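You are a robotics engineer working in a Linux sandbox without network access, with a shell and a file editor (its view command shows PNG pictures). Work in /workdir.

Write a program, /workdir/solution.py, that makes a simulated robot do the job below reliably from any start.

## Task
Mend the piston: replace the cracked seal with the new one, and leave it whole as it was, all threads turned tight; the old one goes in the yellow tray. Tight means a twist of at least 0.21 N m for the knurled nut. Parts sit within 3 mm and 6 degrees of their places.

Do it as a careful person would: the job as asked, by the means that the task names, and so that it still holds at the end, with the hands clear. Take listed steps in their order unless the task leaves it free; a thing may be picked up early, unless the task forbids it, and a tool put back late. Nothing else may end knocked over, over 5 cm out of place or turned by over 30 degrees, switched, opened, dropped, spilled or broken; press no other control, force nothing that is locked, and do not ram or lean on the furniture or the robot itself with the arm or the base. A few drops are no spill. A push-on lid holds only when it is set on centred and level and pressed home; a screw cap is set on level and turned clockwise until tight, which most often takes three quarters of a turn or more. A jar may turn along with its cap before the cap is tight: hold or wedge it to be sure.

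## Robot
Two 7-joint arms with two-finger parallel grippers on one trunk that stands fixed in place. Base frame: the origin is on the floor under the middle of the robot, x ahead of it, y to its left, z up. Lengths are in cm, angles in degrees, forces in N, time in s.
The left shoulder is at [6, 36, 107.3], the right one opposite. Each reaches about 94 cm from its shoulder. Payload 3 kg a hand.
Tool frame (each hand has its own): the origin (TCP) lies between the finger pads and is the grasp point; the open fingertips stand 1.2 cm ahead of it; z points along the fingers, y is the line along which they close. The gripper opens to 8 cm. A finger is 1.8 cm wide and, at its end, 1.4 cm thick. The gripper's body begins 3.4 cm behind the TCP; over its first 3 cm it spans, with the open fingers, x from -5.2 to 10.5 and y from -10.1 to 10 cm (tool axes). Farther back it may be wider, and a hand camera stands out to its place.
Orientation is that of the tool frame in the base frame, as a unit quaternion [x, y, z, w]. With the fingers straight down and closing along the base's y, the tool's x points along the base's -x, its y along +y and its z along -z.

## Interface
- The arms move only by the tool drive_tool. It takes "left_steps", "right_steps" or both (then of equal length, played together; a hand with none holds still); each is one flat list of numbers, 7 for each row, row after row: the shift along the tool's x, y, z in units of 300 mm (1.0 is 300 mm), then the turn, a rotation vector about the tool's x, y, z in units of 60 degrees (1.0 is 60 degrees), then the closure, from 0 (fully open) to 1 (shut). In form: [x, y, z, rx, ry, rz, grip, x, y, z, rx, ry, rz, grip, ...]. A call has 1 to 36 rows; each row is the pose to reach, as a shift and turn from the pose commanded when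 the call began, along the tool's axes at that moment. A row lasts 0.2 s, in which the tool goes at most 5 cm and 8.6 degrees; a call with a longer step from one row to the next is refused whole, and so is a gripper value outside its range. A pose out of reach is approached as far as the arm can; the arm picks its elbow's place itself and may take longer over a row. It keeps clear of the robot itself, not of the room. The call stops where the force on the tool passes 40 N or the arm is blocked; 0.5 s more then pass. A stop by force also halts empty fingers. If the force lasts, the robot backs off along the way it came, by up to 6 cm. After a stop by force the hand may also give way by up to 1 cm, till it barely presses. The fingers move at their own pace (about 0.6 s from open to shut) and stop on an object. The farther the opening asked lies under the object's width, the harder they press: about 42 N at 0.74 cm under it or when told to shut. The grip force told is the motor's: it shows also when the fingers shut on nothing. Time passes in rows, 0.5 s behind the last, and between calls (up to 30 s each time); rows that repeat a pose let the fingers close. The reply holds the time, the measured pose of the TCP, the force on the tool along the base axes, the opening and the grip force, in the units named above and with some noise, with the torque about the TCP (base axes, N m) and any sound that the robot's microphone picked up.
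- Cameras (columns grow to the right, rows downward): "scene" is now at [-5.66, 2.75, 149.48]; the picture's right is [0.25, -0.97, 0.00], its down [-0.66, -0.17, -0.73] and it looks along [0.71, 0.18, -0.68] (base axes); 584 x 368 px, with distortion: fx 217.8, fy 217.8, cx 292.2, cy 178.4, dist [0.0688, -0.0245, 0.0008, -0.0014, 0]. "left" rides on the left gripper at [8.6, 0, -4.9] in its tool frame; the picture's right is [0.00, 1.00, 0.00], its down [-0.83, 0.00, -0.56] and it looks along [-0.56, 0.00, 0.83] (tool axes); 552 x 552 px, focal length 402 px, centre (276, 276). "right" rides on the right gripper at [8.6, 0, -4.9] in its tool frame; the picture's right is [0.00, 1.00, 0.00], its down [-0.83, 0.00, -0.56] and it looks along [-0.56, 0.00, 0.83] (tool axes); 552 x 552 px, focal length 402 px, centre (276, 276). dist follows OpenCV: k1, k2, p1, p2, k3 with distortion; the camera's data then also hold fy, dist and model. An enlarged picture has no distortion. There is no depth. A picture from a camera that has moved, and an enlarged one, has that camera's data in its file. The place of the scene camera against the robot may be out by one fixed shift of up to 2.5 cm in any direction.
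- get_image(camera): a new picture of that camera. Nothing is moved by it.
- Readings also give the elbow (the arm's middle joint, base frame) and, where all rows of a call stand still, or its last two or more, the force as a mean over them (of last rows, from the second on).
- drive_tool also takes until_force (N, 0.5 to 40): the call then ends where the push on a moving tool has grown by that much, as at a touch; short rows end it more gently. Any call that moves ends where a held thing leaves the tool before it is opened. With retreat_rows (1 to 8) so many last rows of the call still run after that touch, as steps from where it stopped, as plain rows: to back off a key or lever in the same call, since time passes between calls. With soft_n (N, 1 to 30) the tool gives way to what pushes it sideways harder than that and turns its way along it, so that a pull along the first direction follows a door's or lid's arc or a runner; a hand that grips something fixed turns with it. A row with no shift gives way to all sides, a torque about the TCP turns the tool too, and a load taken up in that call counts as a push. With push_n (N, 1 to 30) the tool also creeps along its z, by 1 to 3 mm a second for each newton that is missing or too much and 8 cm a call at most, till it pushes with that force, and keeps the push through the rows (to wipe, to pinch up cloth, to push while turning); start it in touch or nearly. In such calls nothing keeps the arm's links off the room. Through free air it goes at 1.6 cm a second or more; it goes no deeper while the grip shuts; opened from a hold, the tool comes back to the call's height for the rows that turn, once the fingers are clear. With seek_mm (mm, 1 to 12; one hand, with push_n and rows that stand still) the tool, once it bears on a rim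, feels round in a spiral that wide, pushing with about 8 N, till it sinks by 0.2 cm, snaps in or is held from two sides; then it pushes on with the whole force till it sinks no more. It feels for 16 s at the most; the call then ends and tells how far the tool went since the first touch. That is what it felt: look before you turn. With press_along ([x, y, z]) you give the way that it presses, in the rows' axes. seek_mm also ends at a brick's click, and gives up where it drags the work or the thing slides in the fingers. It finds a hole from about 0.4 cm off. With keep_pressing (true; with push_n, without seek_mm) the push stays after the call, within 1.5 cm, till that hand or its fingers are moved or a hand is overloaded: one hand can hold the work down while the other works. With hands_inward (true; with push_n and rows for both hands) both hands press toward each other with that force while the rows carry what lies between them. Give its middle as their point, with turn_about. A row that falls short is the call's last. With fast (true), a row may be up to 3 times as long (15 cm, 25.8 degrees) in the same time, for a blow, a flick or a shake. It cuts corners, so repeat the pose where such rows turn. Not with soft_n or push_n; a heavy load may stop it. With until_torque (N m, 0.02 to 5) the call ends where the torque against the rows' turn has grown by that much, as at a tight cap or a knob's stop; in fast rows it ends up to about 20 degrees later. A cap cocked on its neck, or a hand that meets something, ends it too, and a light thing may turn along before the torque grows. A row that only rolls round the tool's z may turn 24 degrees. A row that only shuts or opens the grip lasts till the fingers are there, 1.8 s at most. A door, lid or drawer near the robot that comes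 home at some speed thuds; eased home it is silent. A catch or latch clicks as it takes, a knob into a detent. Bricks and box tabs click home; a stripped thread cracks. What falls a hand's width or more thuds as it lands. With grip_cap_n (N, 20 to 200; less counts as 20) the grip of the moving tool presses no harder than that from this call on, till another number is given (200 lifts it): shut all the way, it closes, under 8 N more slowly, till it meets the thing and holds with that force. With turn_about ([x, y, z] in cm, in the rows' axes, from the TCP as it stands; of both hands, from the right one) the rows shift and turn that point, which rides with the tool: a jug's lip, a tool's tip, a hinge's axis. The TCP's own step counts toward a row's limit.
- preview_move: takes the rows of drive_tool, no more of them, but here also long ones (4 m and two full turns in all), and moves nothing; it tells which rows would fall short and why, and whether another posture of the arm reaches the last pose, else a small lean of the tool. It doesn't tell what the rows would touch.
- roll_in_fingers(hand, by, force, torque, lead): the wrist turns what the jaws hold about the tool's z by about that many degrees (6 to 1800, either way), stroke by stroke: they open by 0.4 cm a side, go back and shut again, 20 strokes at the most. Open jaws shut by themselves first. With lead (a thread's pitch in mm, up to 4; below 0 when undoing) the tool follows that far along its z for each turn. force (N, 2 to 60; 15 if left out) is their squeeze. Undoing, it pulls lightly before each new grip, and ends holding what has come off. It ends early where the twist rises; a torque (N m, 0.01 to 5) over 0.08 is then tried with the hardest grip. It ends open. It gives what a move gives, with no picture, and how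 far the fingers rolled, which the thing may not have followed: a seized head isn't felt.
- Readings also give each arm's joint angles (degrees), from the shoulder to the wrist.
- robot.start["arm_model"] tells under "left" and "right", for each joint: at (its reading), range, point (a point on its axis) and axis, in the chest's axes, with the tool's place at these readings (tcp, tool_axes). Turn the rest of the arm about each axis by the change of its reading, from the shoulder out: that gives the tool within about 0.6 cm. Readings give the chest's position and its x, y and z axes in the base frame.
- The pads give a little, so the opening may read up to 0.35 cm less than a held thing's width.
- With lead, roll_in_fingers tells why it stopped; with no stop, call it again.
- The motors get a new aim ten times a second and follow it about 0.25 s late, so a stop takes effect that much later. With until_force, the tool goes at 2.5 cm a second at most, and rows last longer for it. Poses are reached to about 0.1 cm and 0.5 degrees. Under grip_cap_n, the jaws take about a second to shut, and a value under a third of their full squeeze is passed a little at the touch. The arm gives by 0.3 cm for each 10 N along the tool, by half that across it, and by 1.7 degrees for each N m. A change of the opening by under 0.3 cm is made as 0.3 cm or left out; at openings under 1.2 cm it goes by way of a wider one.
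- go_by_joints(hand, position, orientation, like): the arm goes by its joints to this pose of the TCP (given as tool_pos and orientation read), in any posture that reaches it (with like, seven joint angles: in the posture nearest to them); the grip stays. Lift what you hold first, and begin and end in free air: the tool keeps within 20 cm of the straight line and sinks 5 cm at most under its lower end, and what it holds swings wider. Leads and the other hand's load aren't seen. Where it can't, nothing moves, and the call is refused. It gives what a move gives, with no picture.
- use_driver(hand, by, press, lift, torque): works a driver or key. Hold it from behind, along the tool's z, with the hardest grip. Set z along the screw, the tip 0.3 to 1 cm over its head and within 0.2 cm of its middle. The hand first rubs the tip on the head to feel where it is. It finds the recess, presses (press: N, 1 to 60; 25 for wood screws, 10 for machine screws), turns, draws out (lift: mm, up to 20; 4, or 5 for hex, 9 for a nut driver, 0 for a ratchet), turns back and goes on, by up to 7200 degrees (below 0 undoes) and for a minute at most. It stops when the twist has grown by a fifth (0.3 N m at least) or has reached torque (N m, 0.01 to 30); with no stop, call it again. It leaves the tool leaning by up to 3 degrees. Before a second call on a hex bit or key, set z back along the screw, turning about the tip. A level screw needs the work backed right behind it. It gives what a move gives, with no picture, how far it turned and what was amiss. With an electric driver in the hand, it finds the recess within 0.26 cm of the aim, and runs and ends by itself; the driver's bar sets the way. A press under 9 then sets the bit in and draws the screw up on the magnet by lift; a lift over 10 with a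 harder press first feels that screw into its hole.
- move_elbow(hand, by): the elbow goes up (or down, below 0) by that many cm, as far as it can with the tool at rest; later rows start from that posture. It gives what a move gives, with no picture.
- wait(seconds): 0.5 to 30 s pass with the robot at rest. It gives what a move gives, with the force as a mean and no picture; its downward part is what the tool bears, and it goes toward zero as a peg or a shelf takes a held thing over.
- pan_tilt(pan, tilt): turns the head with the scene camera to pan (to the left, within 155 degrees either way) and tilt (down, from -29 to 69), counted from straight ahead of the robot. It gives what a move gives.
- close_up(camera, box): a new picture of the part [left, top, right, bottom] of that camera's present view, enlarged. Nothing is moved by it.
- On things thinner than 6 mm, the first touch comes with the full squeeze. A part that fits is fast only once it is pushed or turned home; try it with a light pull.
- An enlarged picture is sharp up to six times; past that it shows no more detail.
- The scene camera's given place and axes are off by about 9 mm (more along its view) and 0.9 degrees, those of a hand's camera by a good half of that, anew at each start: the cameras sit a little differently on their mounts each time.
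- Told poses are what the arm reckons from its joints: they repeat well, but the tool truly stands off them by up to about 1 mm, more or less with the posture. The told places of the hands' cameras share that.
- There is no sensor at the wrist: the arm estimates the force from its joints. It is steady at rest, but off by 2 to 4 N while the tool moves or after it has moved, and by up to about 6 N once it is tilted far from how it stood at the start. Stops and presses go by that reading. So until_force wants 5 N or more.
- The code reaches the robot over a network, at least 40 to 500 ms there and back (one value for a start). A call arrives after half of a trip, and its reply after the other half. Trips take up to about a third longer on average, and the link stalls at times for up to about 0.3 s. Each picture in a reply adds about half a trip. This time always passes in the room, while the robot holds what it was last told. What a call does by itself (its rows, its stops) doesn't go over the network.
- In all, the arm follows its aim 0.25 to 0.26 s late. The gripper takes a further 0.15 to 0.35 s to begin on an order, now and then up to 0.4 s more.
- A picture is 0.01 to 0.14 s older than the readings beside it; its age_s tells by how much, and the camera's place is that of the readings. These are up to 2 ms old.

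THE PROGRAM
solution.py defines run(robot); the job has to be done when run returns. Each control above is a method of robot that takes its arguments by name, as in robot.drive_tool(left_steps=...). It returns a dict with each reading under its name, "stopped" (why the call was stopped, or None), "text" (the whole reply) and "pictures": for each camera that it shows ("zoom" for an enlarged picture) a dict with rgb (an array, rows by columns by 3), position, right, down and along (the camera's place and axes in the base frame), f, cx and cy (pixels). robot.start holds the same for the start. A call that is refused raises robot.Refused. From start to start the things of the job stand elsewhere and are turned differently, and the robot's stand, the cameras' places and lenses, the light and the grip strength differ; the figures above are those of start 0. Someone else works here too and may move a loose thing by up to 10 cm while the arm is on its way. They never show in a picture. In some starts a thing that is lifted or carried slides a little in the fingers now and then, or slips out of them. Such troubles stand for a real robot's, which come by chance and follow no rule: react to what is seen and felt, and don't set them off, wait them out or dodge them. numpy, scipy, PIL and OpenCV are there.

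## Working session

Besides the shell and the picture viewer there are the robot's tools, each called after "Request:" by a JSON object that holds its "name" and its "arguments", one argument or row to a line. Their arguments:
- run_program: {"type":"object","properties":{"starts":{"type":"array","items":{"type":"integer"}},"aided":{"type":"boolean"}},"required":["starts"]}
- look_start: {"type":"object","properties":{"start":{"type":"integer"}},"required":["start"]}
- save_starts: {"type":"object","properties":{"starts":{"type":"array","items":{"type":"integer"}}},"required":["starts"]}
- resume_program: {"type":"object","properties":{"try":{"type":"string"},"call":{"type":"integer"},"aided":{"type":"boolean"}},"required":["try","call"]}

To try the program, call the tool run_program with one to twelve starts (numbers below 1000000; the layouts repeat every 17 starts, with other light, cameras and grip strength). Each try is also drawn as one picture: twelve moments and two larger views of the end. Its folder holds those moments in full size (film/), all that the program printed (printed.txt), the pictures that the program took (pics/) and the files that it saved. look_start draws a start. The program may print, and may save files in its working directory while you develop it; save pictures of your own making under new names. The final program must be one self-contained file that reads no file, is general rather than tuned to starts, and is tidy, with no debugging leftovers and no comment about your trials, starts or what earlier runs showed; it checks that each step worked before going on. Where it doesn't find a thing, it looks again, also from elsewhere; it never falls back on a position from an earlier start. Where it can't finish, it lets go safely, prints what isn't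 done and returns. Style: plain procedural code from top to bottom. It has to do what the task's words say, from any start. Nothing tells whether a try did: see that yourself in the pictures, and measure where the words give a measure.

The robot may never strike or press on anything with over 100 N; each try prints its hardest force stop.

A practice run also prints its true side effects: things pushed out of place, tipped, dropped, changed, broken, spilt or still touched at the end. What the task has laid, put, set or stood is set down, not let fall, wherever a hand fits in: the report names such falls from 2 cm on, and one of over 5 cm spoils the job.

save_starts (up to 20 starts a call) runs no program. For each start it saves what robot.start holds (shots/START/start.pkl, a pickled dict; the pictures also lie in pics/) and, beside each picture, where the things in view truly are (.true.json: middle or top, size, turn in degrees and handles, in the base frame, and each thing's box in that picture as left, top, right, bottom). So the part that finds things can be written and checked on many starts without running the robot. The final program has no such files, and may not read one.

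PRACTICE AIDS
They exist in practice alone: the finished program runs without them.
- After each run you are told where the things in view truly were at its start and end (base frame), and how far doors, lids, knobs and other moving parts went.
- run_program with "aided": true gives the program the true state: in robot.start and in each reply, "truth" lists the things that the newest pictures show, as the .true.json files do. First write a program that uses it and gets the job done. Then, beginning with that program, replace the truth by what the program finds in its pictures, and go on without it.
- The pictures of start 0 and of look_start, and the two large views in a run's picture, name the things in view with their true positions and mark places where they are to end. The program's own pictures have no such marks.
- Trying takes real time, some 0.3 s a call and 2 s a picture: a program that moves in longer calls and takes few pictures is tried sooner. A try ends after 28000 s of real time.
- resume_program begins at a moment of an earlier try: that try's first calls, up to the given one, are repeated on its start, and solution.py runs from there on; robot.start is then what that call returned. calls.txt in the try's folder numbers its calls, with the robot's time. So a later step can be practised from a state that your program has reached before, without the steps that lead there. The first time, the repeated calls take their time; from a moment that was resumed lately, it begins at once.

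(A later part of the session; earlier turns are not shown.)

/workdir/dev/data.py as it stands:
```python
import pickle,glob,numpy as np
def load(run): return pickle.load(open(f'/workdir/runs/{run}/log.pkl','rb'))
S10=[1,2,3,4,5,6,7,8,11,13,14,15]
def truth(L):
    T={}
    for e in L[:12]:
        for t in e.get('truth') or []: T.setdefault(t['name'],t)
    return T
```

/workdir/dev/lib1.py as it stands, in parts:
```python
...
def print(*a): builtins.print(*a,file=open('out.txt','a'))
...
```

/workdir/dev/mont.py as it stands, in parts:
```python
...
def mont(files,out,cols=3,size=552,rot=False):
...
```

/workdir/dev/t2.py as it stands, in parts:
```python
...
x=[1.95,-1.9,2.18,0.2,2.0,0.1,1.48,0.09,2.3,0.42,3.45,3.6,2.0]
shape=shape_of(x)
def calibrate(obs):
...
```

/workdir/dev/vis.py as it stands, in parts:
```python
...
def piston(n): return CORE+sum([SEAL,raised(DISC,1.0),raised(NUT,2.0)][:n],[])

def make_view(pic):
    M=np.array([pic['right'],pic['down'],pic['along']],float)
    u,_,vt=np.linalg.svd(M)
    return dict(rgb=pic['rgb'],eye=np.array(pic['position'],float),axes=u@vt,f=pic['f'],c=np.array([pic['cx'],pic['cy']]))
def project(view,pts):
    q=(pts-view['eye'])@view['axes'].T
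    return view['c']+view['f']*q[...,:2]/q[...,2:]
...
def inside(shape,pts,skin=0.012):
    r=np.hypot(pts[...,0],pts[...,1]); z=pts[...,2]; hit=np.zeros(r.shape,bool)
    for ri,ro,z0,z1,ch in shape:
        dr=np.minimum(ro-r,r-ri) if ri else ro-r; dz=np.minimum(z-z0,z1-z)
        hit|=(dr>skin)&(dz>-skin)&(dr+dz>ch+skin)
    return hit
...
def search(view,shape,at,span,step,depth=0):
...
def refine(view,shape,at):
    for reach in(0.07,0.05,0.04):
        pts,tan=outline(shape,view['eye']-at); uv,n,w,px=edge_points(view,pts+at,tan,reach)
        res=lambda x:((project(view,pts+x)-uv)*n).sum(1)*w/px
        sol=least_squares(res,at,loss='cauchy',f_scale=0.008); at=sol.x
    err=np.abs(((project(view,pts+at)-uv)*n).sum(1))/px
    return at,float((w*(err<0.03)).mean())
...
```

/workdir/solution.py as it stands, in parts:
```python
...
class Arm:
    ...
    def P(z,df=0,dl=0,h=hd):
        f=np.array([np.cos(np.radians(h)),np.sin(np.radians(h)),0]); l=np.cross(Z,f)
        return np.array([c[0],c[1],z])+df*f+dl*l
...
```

View /workdir/pics/m.png

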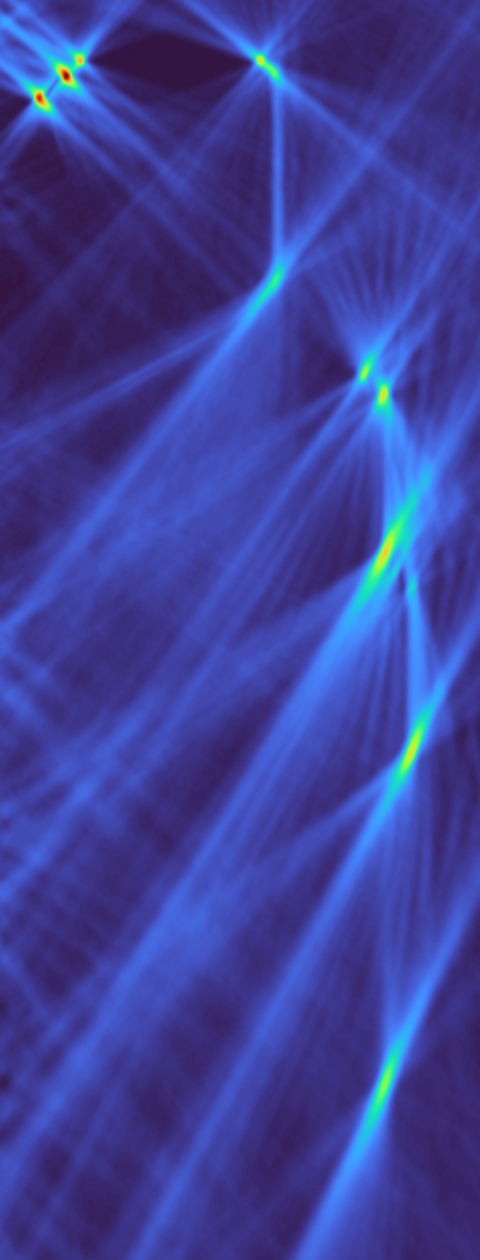

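```bash
cd /workdir; sed -i 's/^shape=shape_of(x)/shape=piston(3)/' dev/t2.py; sed -i 's/^shape=\[(0,1.95.*/shape=piston(3)/' dev/t3.py
python - <<'E'
import re
s=open('/workdir/dev/vis.py').read()
s=re.sub(r'NUT=.*\nDISC=.*\nSEAL=.*\nCORE=.*\n','''NUT=[(0.43,0.9,0,0.4,0.0),(0.43,1.48,0.4,1.6,0.08)]
DISC=[(0.43,2.0,0,1.0,0.1)]
SEAL=[(1.4,2.15,0,1.0,0.12)]
CORE=[(0,2.0,-1.6,0,0.1),(0,1.35,0,1.0,0.1),(0,0.4,1.0,3.4,0.11)]
''',s)
open('/workdir/dev/vis.py','w').write(s)
E
python dev/t2.py; python dev/t3.py
```

```text
1 [-0.073  0.029 -0.009] [-0.364  0.173  0.707] [ 0.423  0.224 -0.02 ] 0.02
2 [-0.027 -0.009  0.027] [ 0.152 -0.362  0.714] [0.102 0.295 0.043] 0.014
3 [-0.009 -0.041  0.016] [ 0.32  -0.302  1.063] [-0.05  -0.169 -0.249] 0.017
4 [-0.035 -0.03   0.009] [-0.053  0.313  0.101] [0.323 0.24  0.147] 0.018
5 [-0.055  0.04  -0.014] [0.002 0.287 0.431] [ 0.654  0.171 -0.026] 0.017
6 [ 0.01  -0.004 -0.335] [ 0.018 -0.543  0.586] [-0.023 -1.033 -0.214] 0.024
7 [-0.035 -0.054 -0.074] [0.397 0.1   0.611] [-0.42   0.408  0.036] 0.018
8 [-0.136  0.066 -0.058] [-0.048  0.355  0.424] [ 0.115 -0.318 -0.322] 0.019
11 [0.102 0.045 0.068] [ 0.12   0.508 -0.182] [ 0.123 -0.123  0.112] 0.02
13 [ 0.033 -0.023  0.052] [-0.12   0.351  0.568] [-0.245 -0.196 -0.031] 0.017
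14 [ 0.025 -0.087 -0.042] [-0.145  0.266 -0.169] [ 0.431  0.04  -0.177] 0.02
15 [-0.003 -0.004 -0.1  ] [ 0.165 -0.35  -0.245] [ 0.81  -0.056  0.011] 0.015
r 2.02 z -1.52  0.47
r 2.15 z 0.13  0.60
r 2.15 z 0.95  0.31
r 2.07 z 1.04  0.31
r 2.02 z 1.13  0.65
r 2.22 z 1.48  0.25
r 2.01 z 1.92  0.61
r 1.92 z 2.03  0.52
r 1.47 z 2.49  0.39
r 0.29 z 3.41  0.92
r 0.43 z 3.52  1.00
r 1.46 z 3.54  0.44
r 0.50 z 3.59  0.71
r 1.40 z 3.59  0.63
```

```bash
cd /workdir; cat > dev/t4.py <<'E'
import sys,time; sys.path.insert(0,'/workdir/dev')
from data import *; import vis; from vis import *; from mont import mont
np.set_printoptions(precision=3,suppress=True,linewidth=200)
shape=piston(3)
def calibrate(obs,sig=0.03):
    def res(x):
        out=[]
        for e,v,at in obs:
            m=v['axes']@(at-v['eye']); q=Rot.from_rotvec(x[6:9]).apply(m)+x[3:6]; D=np.linalg.norm(m)
            d=v['eye']+v['axes'].T@q-x[:3]; ray=(at-v['eye'])/D; al=ray@d
            out+=list((d-ray*al)/(0.02+0.001*D)+ray*al/(0.02+0.0004*D*D))
        return np.r_[out,x[3:6]/0.6,x[6:9]/0.01]
    s=least_squares(res,np.r_[obs[0][2],np.zeros(6)]); return s.x,s.fun[:-6].reshape(-1,3),np.sqrt(np.diag(np.linalg.inv(s.jac.T@s.jac)))
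for s in S10:
    L=load(f'010_start{s}'); T=truth(L); P=np.array(T['knurled nut']['centre']); P[2]=81.6; obs=[]
    for i,e in enumerate(L[2:12]):
        v=make_view(e['pic']); at,sc=search(v,shape,P,1.5,0.12,1.8); at,sc2=search(v,shape,at,0.12,0.04,0.6); at2,q=refine(v,shape,at); obs.append((e,v,at2))
    c,r,sd=calibrate(obs); print(s,c[:3]-P,c[3:6],np.degrees(c[6:]),r.std().round(2),sd[:3])
    if s==6: print(r)
    c,r,sd=calibrate(obs[3:]); print('   ',c[:3]-P,c[3:6],np.degrees(c[6:]),r.std().round(2),sd[:3])
E
python dev/t4.py; grep -A1 view runs/010_start6/out.txt | cut -c1-200
```

```text
1 [-0.069  0.025  0.007] [-0.4    0.123  0.675] [ 0.18   0.341 -0.265] 0.57 [0.018 0.019 0.127]
    [-0.072  0.026 -0.01 ] [-0.355  0.166  0.691] [ 0.394  0.181 -0.002] 0.43 [0.018 0.019 0.134]
2 [-0.024 -0.006  0.047] [ 0.146 -0.365  0.675] [ 0.045  0.321 -0.067] 0.32 [0.018 0.019 0.133]
    [-0.025 -0.007  0.048] [ 0.158 -0.348  0.682] [0.108 0.274 0.037] 0.25 [0.018 0.02  0.14 ]
3 [-0.007 -0.042  0.035] [ 0.305 -0.312  1.03 ] [-0.127 -0.141 -0.684] 0.41 [0.018 0.019 0.131]
    [-0.007 -0.04   0.02 ] [ 0.314 -0.289  1.043] [-0.01  -0.138 -0.182] 0.3 [0.018 0.019 0.139]
4 [-0.033 -0.025  0.031] [-0.097  0.277  0.061] [0.133 0.418 0.241] 0.4 [0.018 0.019 0.131]
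    [-0.034 -0.029  0.012] [-0.044  0.31   0.083] [0.303 0.205 0.101] 0.38 [0.018 0.02  0.138]
5 [-0.051  0.039  0.034] [-0.062  0.259  0.376] [ 0.427  0.406 -0.386] 0.48 [0.018 0.019 0.129]
    [-0.052  0.038  0.017] [0.004 0.284 0.392] [ 0.566  0.157 -0.008] 0.4 [0.018 0.02  0.137]
6 [ 0.012 -0.003 -0.375] [ 0.006 -0.546  0.604] [ 0.055 -1.016 -0.696] 0.51 [0.018 0.019 0.133]
[[-0.958  0.556  0.056]
 [ 0.091 -0.551  0.719]
 [-0.285 -0.017  0.751]
 [-0.268  0.381  0.934]
 [-0.438  0.428 -1.286]
 [ 0.283  0.092  0.33 ]
 [-0.205 -0.526  0.01 ]
 [ 0.332  0.133  0.155]
 [-0.004 -0.935  0.582]
 [ 0.04   0.113 -0.323]]
    [ 0.011 -0.001 -0.372] [-0.014 -0.548  0.6  ] [ 0.044 -0.901 -0.179] 0.53 [0.018 0.02  0.141]
7 [-0.033 -0.053 -0.084] [0.439 0.069 0.603] [-0.52   0.25   0.036] 0.38 [0.018 0.019 0.127]
    [-0.035 -0.053 -0.104] [0.403 0.105 0.621] [-0.33   0.387  0.038] 0.34 [0.018 0.019 0.134]
8 [-0.135  0.065 -0.065] [-0.02   0.354  0.413] [ 0.128 -0.432 -0.333] 0.48 [0.018 0.019 0.127]
    [-0.135  0.067 -0.063] [-0.057  0.355  0.412] [ 0.125 -0.281 -0.228] 0.39 [0.018 0.019 0.134]
11 [0.107 0.042 0.048] [ 0.054  0.457 -0.192] [-0.019  0.112 -0.177] 0.62 [0.018 0.019 0.131]
    [0.104 0.042 0.041] [ 0.117  0.497 -0.176] [ 0.141 -0.119  0.072] 0.33 [0.018 0.02  0.139]
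13 [ 0.034 -0.023  0.042] [-0.098  0.33   0.56 ] [-0.304 -0.282 -0.119] 0.36 [0.018 0.019 0.127]
    [ 0.032 -0.022  0.027] [-0.126  0.353  0.572] [-0.178 -0.171 -0.027] 0.26 [0.018 0.019 0.134]
14 [ 0.029 -0.082 -0.026] [-0.151  0.207 -0.209] [0.179 0.081 0.01 ] 0.49 [0.018 0.019 0.131]
    [ 0.026 -0.085 -0.047] [-0.143  0.257 -0.182] [ 0.406  0.042 -0.113] 0.35 [0.018 0.02  0.139]
15 [ 0.001 -0.    -0.065] [ 0.192 -0.364 -0.291] [ 0.676 -0.139  0.105] 0.35 [0.019 0.02  0.138]
    [ 0.     0.    -0.066] [ 0.161 -0.354 -0.284] [ 0.712 -0.031 -0.001] 0.31 [0.019 0.02  0.146]
view 8.3 [73.3, 23.3, 93.95] y10 l0.2 F [1.8, 2.2, -1.9] Tz -0.02 w 8.0 0.0  
   j [1.6, 31.9, 10.8, 93.5, -7.2, 55.4, 25.1]
view 9.7 [70.39, 22.75, 89.04] y11 l19.9 F [-0.8, 0.8, 2.2] Tz 0.09 w 8.0 0.0  
   j [10.1, 26.6, 1.1, 116.2, -23.1, 20.1, 42.3]
view 12.1 [75.31, 23.76, 88.0] y65 l0.1 F [1.6, 3.3, -0.7] Tz 0.04 w 8.0 0.1  
   j [10.5, 39.6, -0.6, 89.3, 0.6, 51.1, 75.1]
view 14.3 [75.32, 23.66, 87.97] y11 l0.3 F [1.3, 0.7, -1.9] Tz 0.16 w 8.0 0.0  
   j [1.5, 40.2, 10.5, 89.2, -8.8, 51.3, 25.7]
view 16.8 [75.33, 23.69, 88.02] y-50 l0.1 F [1.0, 0.5, 1.8] Tz -0.04 w 8.0 0.2  
   j [-6.7, 41.8, 20.7, 88.6, -17.2, 52.9, -29.8]
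view 18.0 [73.34, 26.04, 88.96] y-50 l15.2 F [0.2, 2.6, -1.2] Tz -0.03 w 8.0 0.1  
   j [-19.0, 34.7, 28.0, 106.3, -8.9, 31.8, -39.3]
view 20.6 [75.26, 23.68, 87.99] y-119 l0.2 F [0.4, 2.2, -1.0] Tz 0.11 w 8.0 0.0  
   j [-16.2, 45.3, 33.1, 88.0, -27.9, 55.4, -94.0]
```

```bash
cd /workdir; python - <<'E'
import sys; sys.path.insert(0,'dev')
from data import *; from mont import mont
import cv2
ims=[]
for s in S10:
    L=load(f'010_start{s}'); m=L[1]['pic']['rgb'][:,:,::-1].copy(); cv2.putText(m,str(s),(4,20),0,0.7,(0,255,0),2); ims.append(m)
cv2.imwrite('pics/m.png',np.vstack([np.hstack([m[:368] for m in ims[i:i+3]]) for i in range(0,12,3)]))
ims=[]
for s in S10:
    L=load(f'010_start{s}'); m=L[2]['pic']['rgb'][:,:,::-1].copy(); cv2.putText(m,str(s),(4,20),0,0.7,(0,255,0),2); ims.append(m)
mont(ims,'pics/m2.png',4,480)
E
```

```text
(no output)
```

View /workdir/pics/m.png

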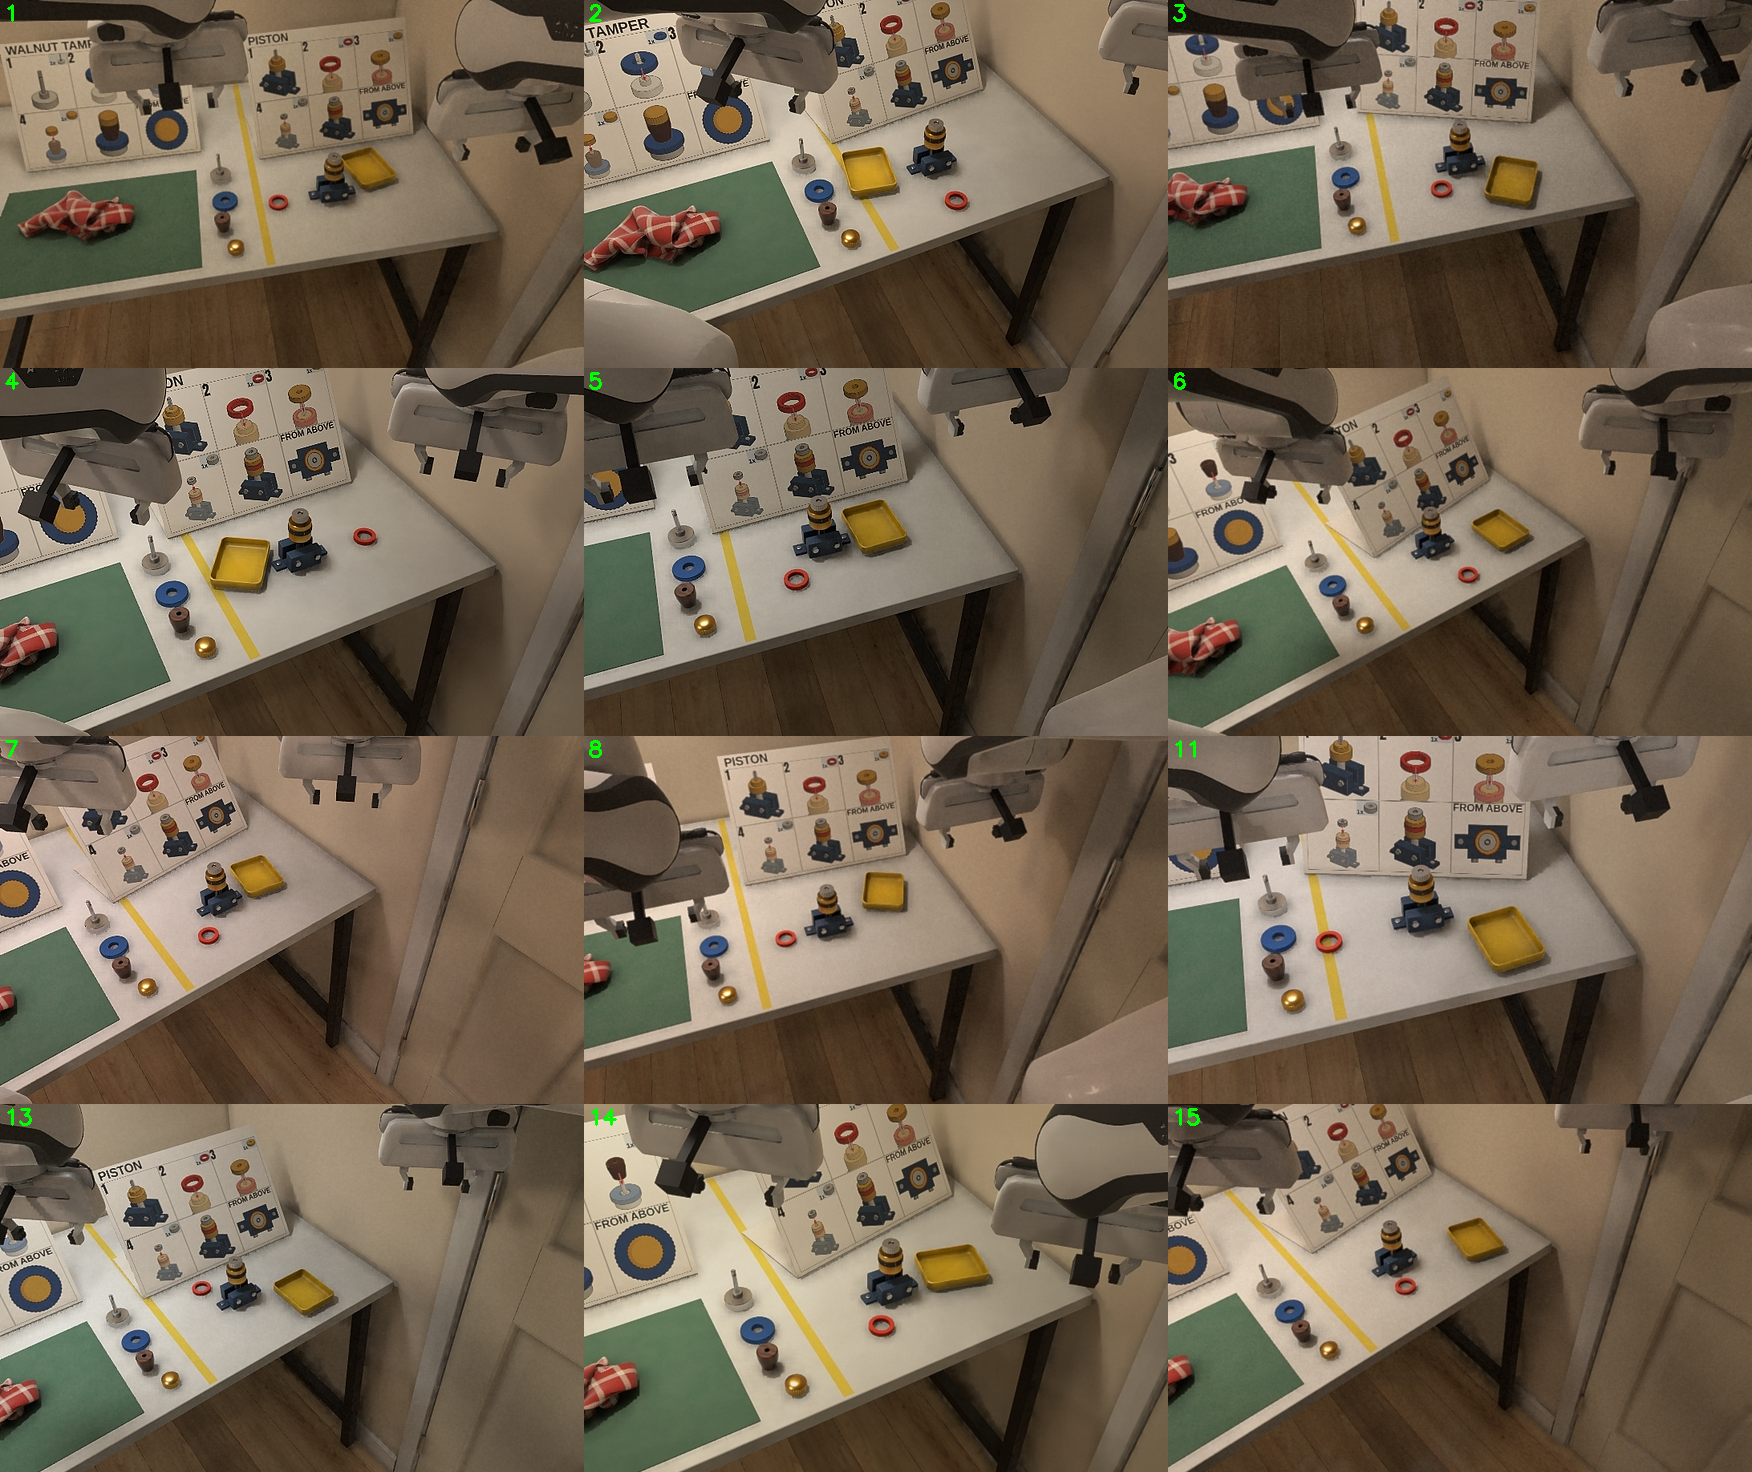

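View /workdir/pics/m2.png

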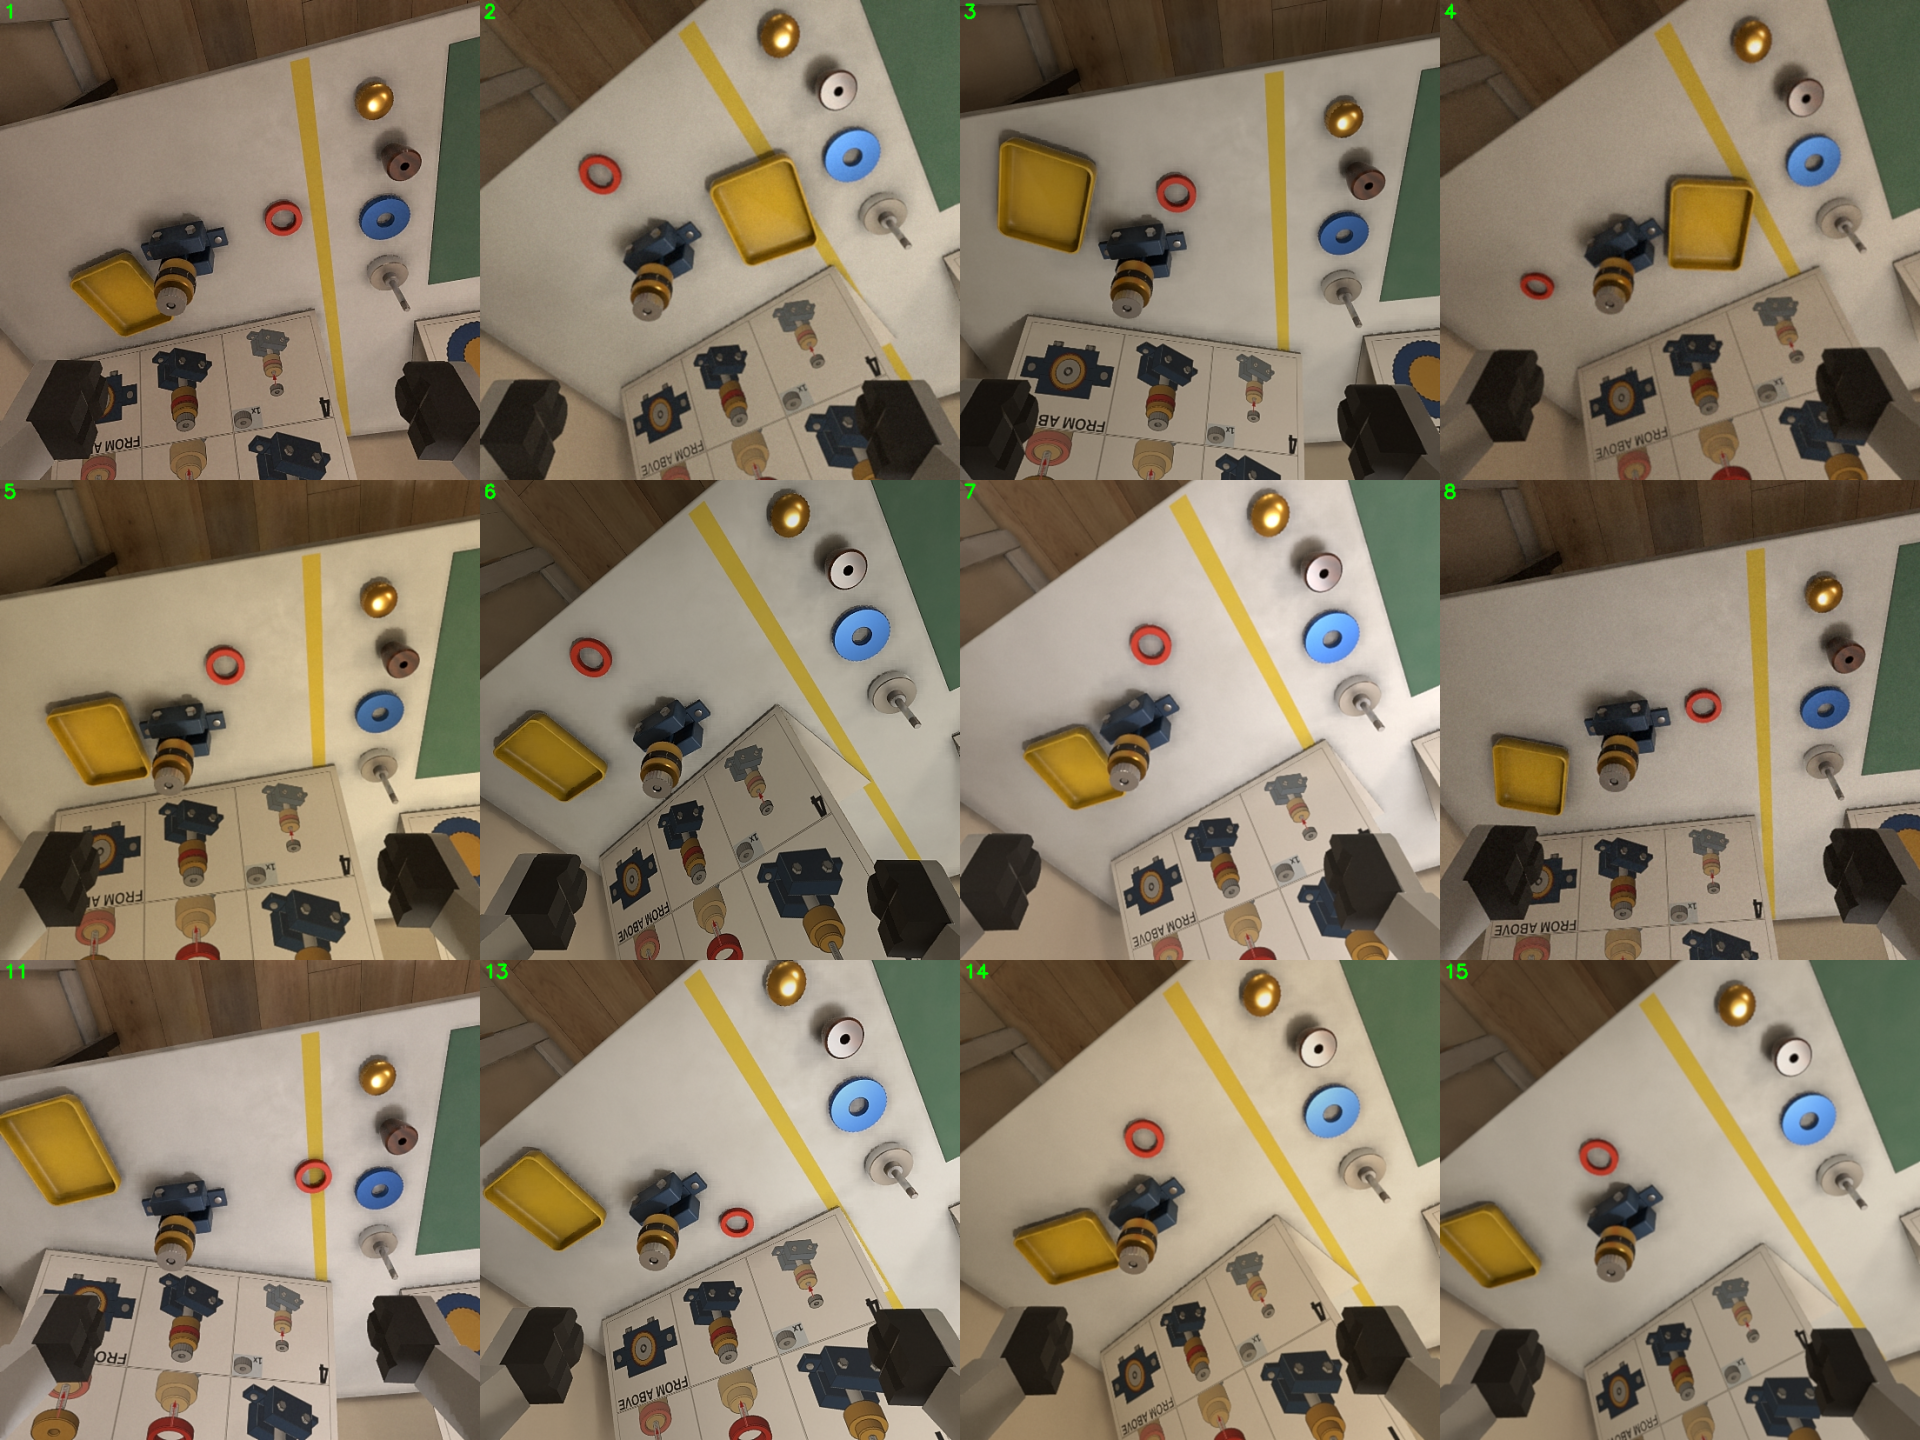

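```bash
cd /workdir; cat >> dev/vis.py <<'E'
def white_of(rgb):
    px=rgb.reshape(-1,3)[::7].astype(np.float32)+1
    lum=px.mean(1); sat=1-px.min(1)/px.max(1)
    px=px[(lum>np.percentile(lum,50))&(sat<0.4)]; sat=1-px.min(1)/px.max(1)
    return np.median(px[sat<=np.percentile(sat,50)],axis=0)
def hsv_of(rgb,white):
    return cv2.cvtColor((rgb/white).astype(np.float32),cv2.COLOR_RGB2HSV)
def surface(shape,eye):
    pts,tag=[],[]
    for k,(ri,ro,z0,z1,ch) in enumerate(shape):
        a=np.linspace(0,2*np.pi,36,endpoint=False)
        for r,z in [(ro,z0+(z1-z0)*t) for t in(0.35,0.5,0.65)]+[(ri+(ro-ri)*t,z1) for t in(0.4,0.6)]:
            pts.append(np.c_[r*np.cos(a),r*np.sin(a),z+0*a]); tag+=[k]*36
    pts=np.vstack(pts); ray=eye-pts; ray/=np.linalg.norm(ray,axis=1)[:,None]
    grown=[(ri,ro+0.0,z0,z1,ch) for ri,ro,z0,z1,ch in shape]
    seen=~inside(grown,pts[:,None]+ray[:,None]*np.geomspace(0.05,6,50)[:,None]).any(1)
    return pts[seen],np.array(tag)[seen]
E
cat > dev/calall.py <<'E'
import sys,time; sys.path.insert(0,'/workdir/dev')
from data import *; from vis import *
exec(open('/workdir/dev/t4.py').read().split('for s in S10')[0].split('shape=piston(3)')[1]); shape=piston(3)
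def corrected(v,x):
    w=dict(v); w['eye']=v['eye']+v['axes'].T@x[3:6]; w['axes']=Rot.from_rotvec(x[6:9]).as_matrix().T@v['axes']; return w
C={}
for s in S10:
    L=load(f'010_start{s}'); T=truth(L); P=np.array(T['knurled nut']['centre']); P[2]=81.6; obs=[]
    for i,e in enumerate(L[2:12]):
        v=make_view(e['pic']); at,sc=search(v,shape,P,1.5,0.12,1.8); at,sc2=search(v,shape,at,0.12,0.04,0.6); at2,q=refine(v,shape,at); obs.append((e,v,at2))
    c,r,sd=calibrate(obs); C[s]=(c,[corrected(make_view(e['pic']),c) if i>=2 else make_view(e['pic']) for i,e in enumerate(L)],T)
pickle.dump(C,open('/tmp/cal.pkl','wb'))
E
python dev/calall.py; cat > dev/t5.py <<'E'
import sys,time; sys.path.insert(0,'/workdir/dev')
from data import *; from vis import *
np.set_printoptions(precision=2,suppress=True,linewidth=200)
C=pickle.load(open('/tmp/cal.pkl','rb')); D={}
for s,(c,V,T) in C.items():
    w=white_of(V[2]['rgb']); print(s,w,white_of(V[4]['rgb']),white_of(V[1]['rgb']))
    for i,v in enumerate(V[2:12]):
        H=hsv_of(cv2.blur(v['rgb'],(3,3)),w); g=lambda pts:H[tuple(np.clip(project(v,pts).astype(int),0,551).T[::-1])]
        pts,tag=surface(piston(3),v['eye']-c[:3])
        for k,n in[(0,'body'),(3,'black'),(4,'disc'),(6,'nut')]: D.setdefault(n+('far' if i<3 else ''),[]).append(g(pts[tag==k]+c[:3]))
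        if i<3:
            p=np.array(T['new seal']['centre'])-[0,0,.5]; pts,tag=surface(SEAL,v['eye']-p); D.setdefault('red',[]).append(g(pts+p))
            p=np.array(T['tray']['top']); D.setdefault('tray',[]).append(g(p+np.random.uniform(-3,3,(50,3))*[1,1,0]))
            D.setdefault('vise',[]).append(g(c[:3]+[-1,0,-4]+np.random.uniform(-1,1,(50,3))))
            D.setdefault('table',[]).append(g(c[:3]+[-9,2,-7.6]+np.random.uniform(-5,5,(50,3))*[1,1,0]))
for n,v in D.items():
    v=np.vstack(v); v[:,0]=(v[:,0]+60)%360-60; print(n,*np.percentile(v,[2,10,50,90,98],axis=0).T)
E
python dev/t5.py
```

```text
1 [165. 149. 134.] [149. 135. 120.] [163. 148. 124.]
2 [183. 173. 156.] [170. 160. 144.] [185. 171. 151.]
3 [167. 158. 144.] [158. 150. 136.] [171. 157. 139.]
4 [166. 152. 134.] [166. 151. 133.] [181. 170. 155.]
5 [197. 180. 148.] [178. 163. 134.] [159. 149. 135.]
6 [167. 161. 148.] [160. 154. 141.] [168. 154. 135.]
7 [216. 207. 198.] [220. 210. 200.] [187. 167. 153.]
8 [172. 161. 147.] [173. 161. 148.] [182. 163. 143.]
11 [195. 184. 174.] [184. 174. 165.] [186. 173. 161.]
13 [202. 194. 181.] [214. 204. 191.] [182. 174. 161.]
14 [207. 192. 165.] [211. 194. 167.] [201. 188. 164.]
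15 [196. 186. 170.] [208. 197. 180.] [180. 163. 143.]
bodyfar [ 21.02  31.02  36.62  38.57 210.56] [0.05 0.15 0.6  0.7  0.76] [0.26 0.37 0.6  0.71 0.78]
blackfar [ 12.3   24.8   32.75  37.84 226.48] [0.03 0.08 0.29 0.55 0.68] [0.12 0.15 0.23 0.51 0.71]
discfar [29.53 32.37 35.82 38.1  38.97] [0.25 0.38 0.63 0.79 0.91] [0.22 0.32 0.61 0.74 0.81]
nutfar [-24.45  16.96  28.67  37.21 273.68] [0.01 0.02 0.13 0.34 0.5 ] [0.44 0.5  0.62 0.77 0.88]
red [ 3.23  4.36  6.    8.21 12.08] [0.24 0.45 0.67 0.77 0.82] [0.37 0.48 0.89 1.05 1.15]
tray [42.82 43.73 44.79 45.58 45.97] [0.61 0.69 0.78 0.82 0.83] [0.74 0.78 0.86 1.05 1.1 ]
vise [ 20.12  34.06 214.58 220.66 230.48] [0.11 0.24 0.34 0.64 0.7 ] [0.05 0.1  0.21 0.58 0.7 ]
table [-46.4  -15.67  28.4  203.88 279.85] [0.   0.   0.01 0.05 0.7 ] [0.49 0.78 0.92 1.03 1.1 ]
body [27.83 32.46 36.78 38.78 41.21] [0.07 0.24 0.57 0.71 0.84] [0.24 0.39 0.62 0.78 0.86]
black [ 16.87  24.05  32.21  38.04 111.54] [0.02 0.13 0.26 0.41 0.53] [0.11 0.13 0.19 0.43 0.73]
disc [27.65 31.53 35.5  38.07 39.02] [0.19 0.36 0.68 0.91 0.96] [0.16 0.25 0.66 0.79 0.86]
nut [ 1.89 21.05 30.85 37.37 50.53] [0.02 0.06 0.15 0.27 0.62] [0.38 0.46 0.59 0.77 0.92]
```

```bash
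cd /workdir; for s in 1 6; do echo == $s; grep -v '^   j\|^view\|^  cal\|^  surv' runs/010_start$s/out.txt | tail -42 | cut -c1-170; done; cat runs/010_start1/printed.txt | tail -20 | cut -c1-400
```

```text
== 1
idle 2.4 [36.0, 29.99, 115.95] y-10 l0.3 F [1.4, -2.0, 1.7] Tz -0.08 w 7.99 0.0  
roll 27.0 [69.95, -26.45, 85.21] y-96 l0.5 F [-0.5, 2.1, 1.1] Tz 0.32 w 4.22 0.0  
turn 32.6 [70.01, -26.51, 85.2] y-155 l0.1 F [0.3, -0.5, 2.2] Tz -0.02 w 2.82 36.8  {'knu': ([70.0, -26.5, 84.5], -155.0, 0)}
turn 42.8 [69.94, -26.55, 85.34] y-155 l0.3 F [-2.3, 1.3, 4.1] Tz -0.02 w 2.92 37.7  {'knu': ([70.0, -26.5, 84.6], 145.0, 0)}
turn 53.1 [70.05, -26.48, 85.47] y-155 l0.4 F [-2.0, 0.8, 2.9] Tz 0.2 w 2.92 37.4  {'knu': ([70.0, -26.5, 84.7], 86.0, 0)}
turn 63.5 [70.01, -26.51, 85.56] y-155 l0.2 F [-1.4, -0.6, 3.4] Tz 0.05 w 2.82 37.5  {'knu': ([70.0, -26.5, 84.8], 26.0, 0)}
turn 73.1 [70.08, -26.47, 85.59] y-154 l0.4 F [1.7, 1.1, 2.5] Tz 0.13 w 2.92 37.8  {'knu': ([70.0, -26.5, 84.9], -34.0, 0)}
turn 83.0 [70.01, -26.51, 85.72] y-155 l0.4 F [4.1, -1.4, 0.2] Tz 0.15 w 2.92 37.0  {'knu': ([70.0, -26.5, 85.0], -94.0, 0)}
turn 92.6 [70.06, -26.48, 85.9] y-155 l0.1 F [0.1, 0.3, 2.4] Tz 0.36 w 2.82 37.8  {'knu': ([70.0, -26.5, 85.1], -154.0, 0)}
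turn 102.9 [70.06, -26.48, 85.88] y-155 l0.4 F [1.6, -0.3, 1.5] Tz 0.29 w 2.92 36.9  {'knu': ([70.0, -26.5, 85.2], 146.0, 1)}
pull 104.1 [70.01, -26.45, 86.24] y-155 l0.3 F [0.8, -0.7, -3.4] Tz 0.16 w 2.92 37.8  {'knu': ([69.9, -26.5, 85.5], 146.0, 1)}
lift 105.1 [69.98, -26.45, 88.36] y-155 l0.4 F [-1.6, 1.3, -0.3] Tz 0.08 w 2.92 37.1  {'knu': ([69.9, -26.5, 87.7], 145.0, 0)}
  nut held {'knu': ([69.9, -26.5, 87.6], 145.0, 0)}
down 108.7 [70.03, -26.48, 86.06] y-155 l0.4 F [-0.8, -0.1, 0.7] Tz 0.16 w 2.92 36.8 ['stopped in row 14 (rig..d): the force on the tool change'] {'knu': ([70.0, -26.5, 8
  nut on {'knu': ([70.0, -26.5, 85.4], 143.0, 0)}
turn 111.2 [69.99, -26.55, 85.92] y82 l0.4 F [-2.5, -3.8, 0.8] Tz 0.12 w 2.89 36.0 ['stopped in row 7 (righ..): the torque grew by the amount'] {'knu': ([70.0, -26.5, 85.
held 112.8 [69.99, -26.55, 85.92] y82 l0.4 F [-1.5, -1.0, -1.2] Tz 0.18 w 2.89 35.3  
open 115.6 [69.98, -26.56, 86.01] y82 l0.4 F [-2.3, 0.0, 2.2] Tz -0.06 w 4.18 0.2  
rest 120.6 [69.99, -26.5, 85.15] y-161 l0.0 F [0.4, 0.6, 1.7] Tz 0.5 w 4.18 0.1  
step 125.0 [70.0, -26.52, 85.1] y-163 l0.0 F [-1.9, 1.6, -0.5] Tz 0.44 w 2.82 37.8  {'knu': ([70.0, -26.5, 85.1], 16.0, 0)}
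step 126.2 [70.0, -26.52, 85.1] y-164 l0.1 F [-3.6, 3.4, -2.1] Tz 0.39 w 2.82 37.9  {'knu': ([70.0, -26.5, 85.1], 14.0, 0)}
step 127.5 [70.0, -26.52, 85.1] y-166 l0.1 F [-2.0, 1.1, -0.7] Tz 0.43 w 2.82 37.8  {'knu': ([70.0, -26.5, 85.1], 13.0, 0)}
step 128.7 [70.0, -26.52, 85.1] y-167 l0.1 F [-2.9, 1.3, -1.5] Tz 0.43 w 2.82 37.9  {'knu': ([70.0, -26.5, 85.1], 12.0, 0)}
step 129.9 [70.0, -26.52, 85.1] y-169 l0.2 F [-2.7, 0.8, -1.1] Tz 0.41 w 2.82 37.6  {'knu': ([70.0, -26.5, 85.1], 10.0, 0)}
step 131.1 [70.0, -26.52, 85.1] y-170 l0.2 F [-4.2, 1.5, -1.4] Tz 0.27 w 2.82 38.2  {'knu': ([70.0, -26.5, 85.1], 9.0, 0)}
step 132.3 [70.0, -26.52, 85.1] y-172 l0.1 F [-2.4, 2.4, -2.4] Tz 0.32 w 2.82 37.6  {'knu': ([70.0, -26.5, 85.1], 8.0, 0)}
step 133.5 [70.0, -26.52, 85.1] y-173 l0.2 F [-1.7, 0.6, -0.5] Tz 0.31 w 2.82 37.9  {'knu': ([70.0, -26.5, 85.1], 6.0, 0)}
step 134.7 [70.0, -26.52, 85.1] y-175 l0.2 F [-2.0, 0.8, -1.4] Tz 0.28 w 2.82 37.4  {'knu': ([70.0, -26.5, 85.1], 4.0, 0)}
step 135.9 [70.0, -26.53, 85.1] y-176 l0.2 F [-2.1, 0.8, -0.7] Tz 0.44 w 2.82 37.9  {'knu': ([70.0, -26.5, 85.1], 3.0, 0)}
step 137.2 [70.0, -26.53, 85.1] y-178 l0.2 F [-2.2, 1.1, -0.7] Tz 0.35 w 2.82 38.4  {'knu': ([70.0, -26.5, 85.1], 1.0, 0)}
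step 138.4 [70.0, -26.53, 85.1] y-179 l0.2 F [-3.0, 1.4, -0.4] Tz 0.3 w 2.82 38.3  {'knu': ([70.0, -26.5, 85.1], 0.0, 0)}
step 139.6 [70.0, -26.53, 85.1] y176 l0.1 F [-2.5, 1.8, -1.5] Tz 0.2 w 2.82 37.8  {'knu': ([70.0, -26.5, 85.1], -5.0, 0)}
step 140.8 [70.0, -26.53, 85.1] y171 l0.1 F [-1.1, 0.6, -0.4] Tz 0.19 w 2.82 38.0  {'knu': ([70.0, -26.5, 85.1], -10.0, 0)}
step 142.0 [70.0, -26.53, 85.1] y166 l0.2 F [0.0, 2.1, -1.9] Tz 0.23 w 2.82 38.1  {'knu': ([70.0, -26.5, 85.1], -15.0, 0)}
step 143.2 [69.99, -26.53, 85.08] y161 l0.1 F [-3.1, 2.9, -0.1] Tz 0.39 w 2.82 38.6  {'knu': ([70.0, -26.5, 85.1], -20.0, 0)}
step 144.4 [69.99, -26.53, 85.08] y156 l0.2 F [-0.1, 1.6, -0.5] Tz 0.19 w 2.82 38.2  {'knu': ([70.0, -26.5, 85.1], -25.0, 0)}
step 145.7 [69.99, -26.54, 85.08] y151 l0.2 F [-0.2, 3.4, -2.4] Tz 0.39 w 2.82 38.6  {'knu': ([70.0, -26.5, 85.1], -30.0, 0)}
step 146.9 [69.99, -26.54, 85.08] y146 l0.1 F [-2.7, 2.1, -0.5] Tz 0.16 w 2.82 37.9  {'knu': ([70.0, -26.5, 85.1], -35.0, 0)}
step 148.1 [69.99, -26.54, 85.08] y141 l0.1 F [-0.6, 2.2, -0.2] Tz 0.03 w 2.82 38.0  {'knu': ([70.0, -26.5, 85.1], -40.0, 0)}
open 149.8 [69.99, -26.53, 85.19] y141 l0.1 F [-0.2, 0.9, 3.0] Tz 0.11 w 5.03 0.0  
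== 6
turn 38.8 [75.26, 23.61, 85.32] y70 l0.2 F [-3.1, 1.3, 1.4] Tz -0.12 w 2.9 35.4  {'knu': ([75.3, 23.7, 84.6], -169.0, 0)}
turn 48.0 [75.28, 23.66, 85.46] y71 l0.1 F [0.4, 0.5, 1.7] Tz 0.02 w 2.9 35.9  {'knu': ([75.3, 23.7, 84.7], 132.0, 0)}
turn 57.3 [75.26, 23.62, 85.56] y70 l0.2 F [-1.2, 1.1, 0.8] Tz 0.02 w 2.81 35.5  {'knu': ([75.3, 23.7, 84.8], 71.0, 0)}
turn 67.0 [75.25, 23.66, 85.66] y71 l0.2 F [-4.1, 1.1, 1.6] Tz 0.16 w 2.93 35.4  {'knu': ([75.3, 23.7, 84.9], 11.0, 0)}
turn 76.7 [75.27, 23.67, 85.7] y71 l0.4 F [-3.8, 1.0, -0.1] Tz 0.02 w 2.9 35.7  {'knu': ([75.3, 23.7, 85.0], -48.0, 0)}
turn 86.3 [75.29, 23.68, 85.82] y70 l0.1 F [1.3, 0.9, -0.5] Tz 0.09 w 2.81 35.6  {'knu': ([75.3, 23.7, 85.1], -108.0, 0)}
turn 95.7 [75.33, 23.77, 85.83] y70 l0.3 F [0.6, 0.9, -0.1] Tz 0.03 w 2.93 35.6  {'knu': ([75.3, 23.7, 85.2], -169.0, 0)}
pull 96.6 [75.3, 23.78, 86.3] y70 l0.3 F [0.4, 1.9, -2.0] Tz 0.03 w 2.93 35.3  {'knu': ([75.3, 23.7, 85.6], -169.0, 0)}
lift 97.5 [75.27, 23.8, 88.35] y70 l0.3 F [-0.1, 0.7, -2.9] Tz -0.06 w 2.93 35.3  {'knu': ([75.3, 23.7, 87.6], -169.0, 0)}
down 101.3 [75.3, 23.77, 85.86] y70 l0.3 F [-0.3, 0.7, -1.6] Tz 0.1 w 2.93 35.5 ['stopped in row 16 (lef..): the force on the tool changed'] {'knu': ([75.3, 23.7, 85.1], 
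turn 104.6 [75.22, 23.76, 85.79] y130 l0.3 F [-3.7, 0.1, -3.0] Tz 0.12 w 2.93 35.4  {'knu': ([75.3, 23.7, 85.0], -110.0, 0)}
turn 115.3 [75.25, 23.7, 85.55] y130 l0.0 F [0.0, 1.9, -1.8] Tz 0.03 w 2.84 18.1  {'knu': ([75.3, 23.7, 84.9], -50.0, 0)}
turn 127.0 [75.27, 23.68, 85.51] y130 l0.3 F [-0.1, -0.7, -2.8] Tz 0.03 w 2.93 20.7  {'knu': ([75.3, 23.7, 84.8], 11.0, 0)}
turn 138.2 [75.25, 23.72, 85.37] y130 l0.1 F [0.1, -1.1, -2.2] Tz 0.08 w 2.96 21.1  {'knu': ([75.3, 23.7, 84.7], 71.0, 0)}
turn 151.2 [75.32, 23.64, 85.26] y130 l0.1 F [0.2, 1.9, -0.5] Tz 0.08 w 2.84 18.2  {'knu': ([75.3, 23.7, 84.6], 130.0, 0)}
turn 163.9 [75.28, 23.68, 85.2] y130 l0.1 F [-2.3, 1.5, 0.1] Tz 0.08 w 2.93 21.2  {'knu': ([75.3, 23.7, 84.5], -169.0, 0)}
turn 173.9 [75.29, 23.68, 85.11] y130 l0.3 F [-4.6, 1.0, 1.9] Tz 0.15 w 2.93 21.1  {'knu': ([75.3, 23.7, 84.4], -109.0, 0)}
turn 181.6 [75.27, 23.68, 85.05] y-14 l0.1 F [-0.6, 1.4, 0.2] Tz 0.07 w 2.84 19.0 ['stopped in row 5 (left..: the torque grew by the amount '] {'knu': ([75.3, 23.7, 84.4]
held 183.1 [75.27, 23.68, 85.05] y-14 l0.1 F [0.3, 0.3, 0.1] Tz 0.11 w 2.84 18.8  
open 185.6 [75.27, 23.68, 85.05] y-14 l0.1 F [0.0, -0.3, -0.1] Tz 0.04 w 4.23 0.2  
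rest 189.5 [75.27, 23.74, 85.07] y67 l0.1 F [-0.7, 0.6, -1.2] Tz 0.17 w 4.23 0.0  
step 191.8 [75.29, 23.73, 85.07] y65 l0.1 F [-2.6, 0.9, 0.3] Tz 0.12 w 2.87 36.1  
step 192.9 [75.29, 23.74, 85.07] y64 l0.1 F [0.9, -1.0, -0.5] Tz -0.02 w 2.84 36.4  
step 194.1 [75.31, 23.76, 85.07] y62 l0.1 F [-1.9, -0.1, 1.0] Tz 0.07 w 2.81 36.1  
step 195.2 [75.3, 23.75, 85.07] y61 l0.1 F [-3.0, 0.1, 1.6] Tz 0.25 w 2.81 36.3  
step 196.4 [75.31, 23.76, 85.07] y60 l0.2 F [2.9, -0.6, 0.0] Tz 0.28 w 2.81 35.6  
step 197.5 [75.31, 23.76, 85.07] y59 l0.1 F [-1.3, 0.0, 0.6] Tz 0.36 w 2.81 35.9  
step 198.7 [75.32, 23.76, 85.07] y57 l0.3 F [3.0, -1.2, 0.3] Tz 0.45 w 2.81 36.0  {'knu': ([75.3, 23.7, 84.4], 166.0, 0)}
step 199.8 [75.31, 23.76, 85.07] y56 l0.3 F [6.4, -1.5, -0.1] Tz 0.51 w 2.81 35.7  {'knu': ([75.3, 23.7, 84.4], 165.0, 0)}
step 200.9 [75.32, 23.76, 85.06] y54 l0.3 F [0.9, -0.4, 0.2] Tz 0.56 w 2.81 35.9  {'knu': ([75.3, 23.7, 84.4], 164.0, 0)}
step 202.1 [75.32, 23.75, 85.06] y53 l0.3 F [2.8, -1.7, 0.6] Tz 0.55 w 2.81 36.5  {'knu': ([75.3, 23.7, 84.4], 163.0, 0)}
step 203.2 [75.32, 23.74, 85.06] y51 l0.3 F [1.6, 0.1, 0.5] Tz 0.5 w 2.84 35.9  {'knu': ([75.3, 23.7, 84.4], 162.0, 0)}
step 204.4 [75.3, 23.72, 85.07] y50 l0.1 F [1.1, 1.0, 1.5] Tz 0.61 w 2.84 35.7  
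step 205.5 [75.3, 23.72, 85.06] y44 l0.1 F [0.4, -1.7, 1.3] Tz 0.38 w 2.9 36.4  
step 206.7 [75.32, 23.73, 85.06] y39 l0.1 F [1.7, 0.2, 1.1] Tz 0.25 w 2.93 35.6  
step 207.8 [75.27, 23.69, 85.06] y34 l0.1 F [0.2, -1.6, 1.8] Tz 0.33 w 2.93 36.0  
step 209.0 [75.3, 23.71, 85.06] y29 l0.3 F [3.1, -2.4, 1.8] Tz 0.13 w 2.9 36.0  
step 210.1 [75.34, 23.72, 85.07] y24 l0.3 F [2.7, -1.9, 2.0] Tz -0.03 w 2.87 35.3  
step 211.2 [75.28, 23.69, 85.07] y19 l0.2 F [-1.5, -1.2, 2.9] Tz 0.15 w 2.81 36.2  
step 212.4 [75.34, 23.7, 85.07] y15 l0.3 F [2.1, -1.6, 0.4] Tz 0.4 w 2.81 35.8  {'knu': ([75.3, 23.7, 84.4], 161.0, 0)}
step 213.5 [75.27, 23.69, 85.09] y10 l0.3 F [1.8, -1.9, -0.7] Tz 0.51 w 2.87 35.9  
open 214.7 [75.27, 23.79, 85.08] y9 l0.3 F [0.1, 1.2, -0.8] Tz 0.13 w 4.99 0.1  
```

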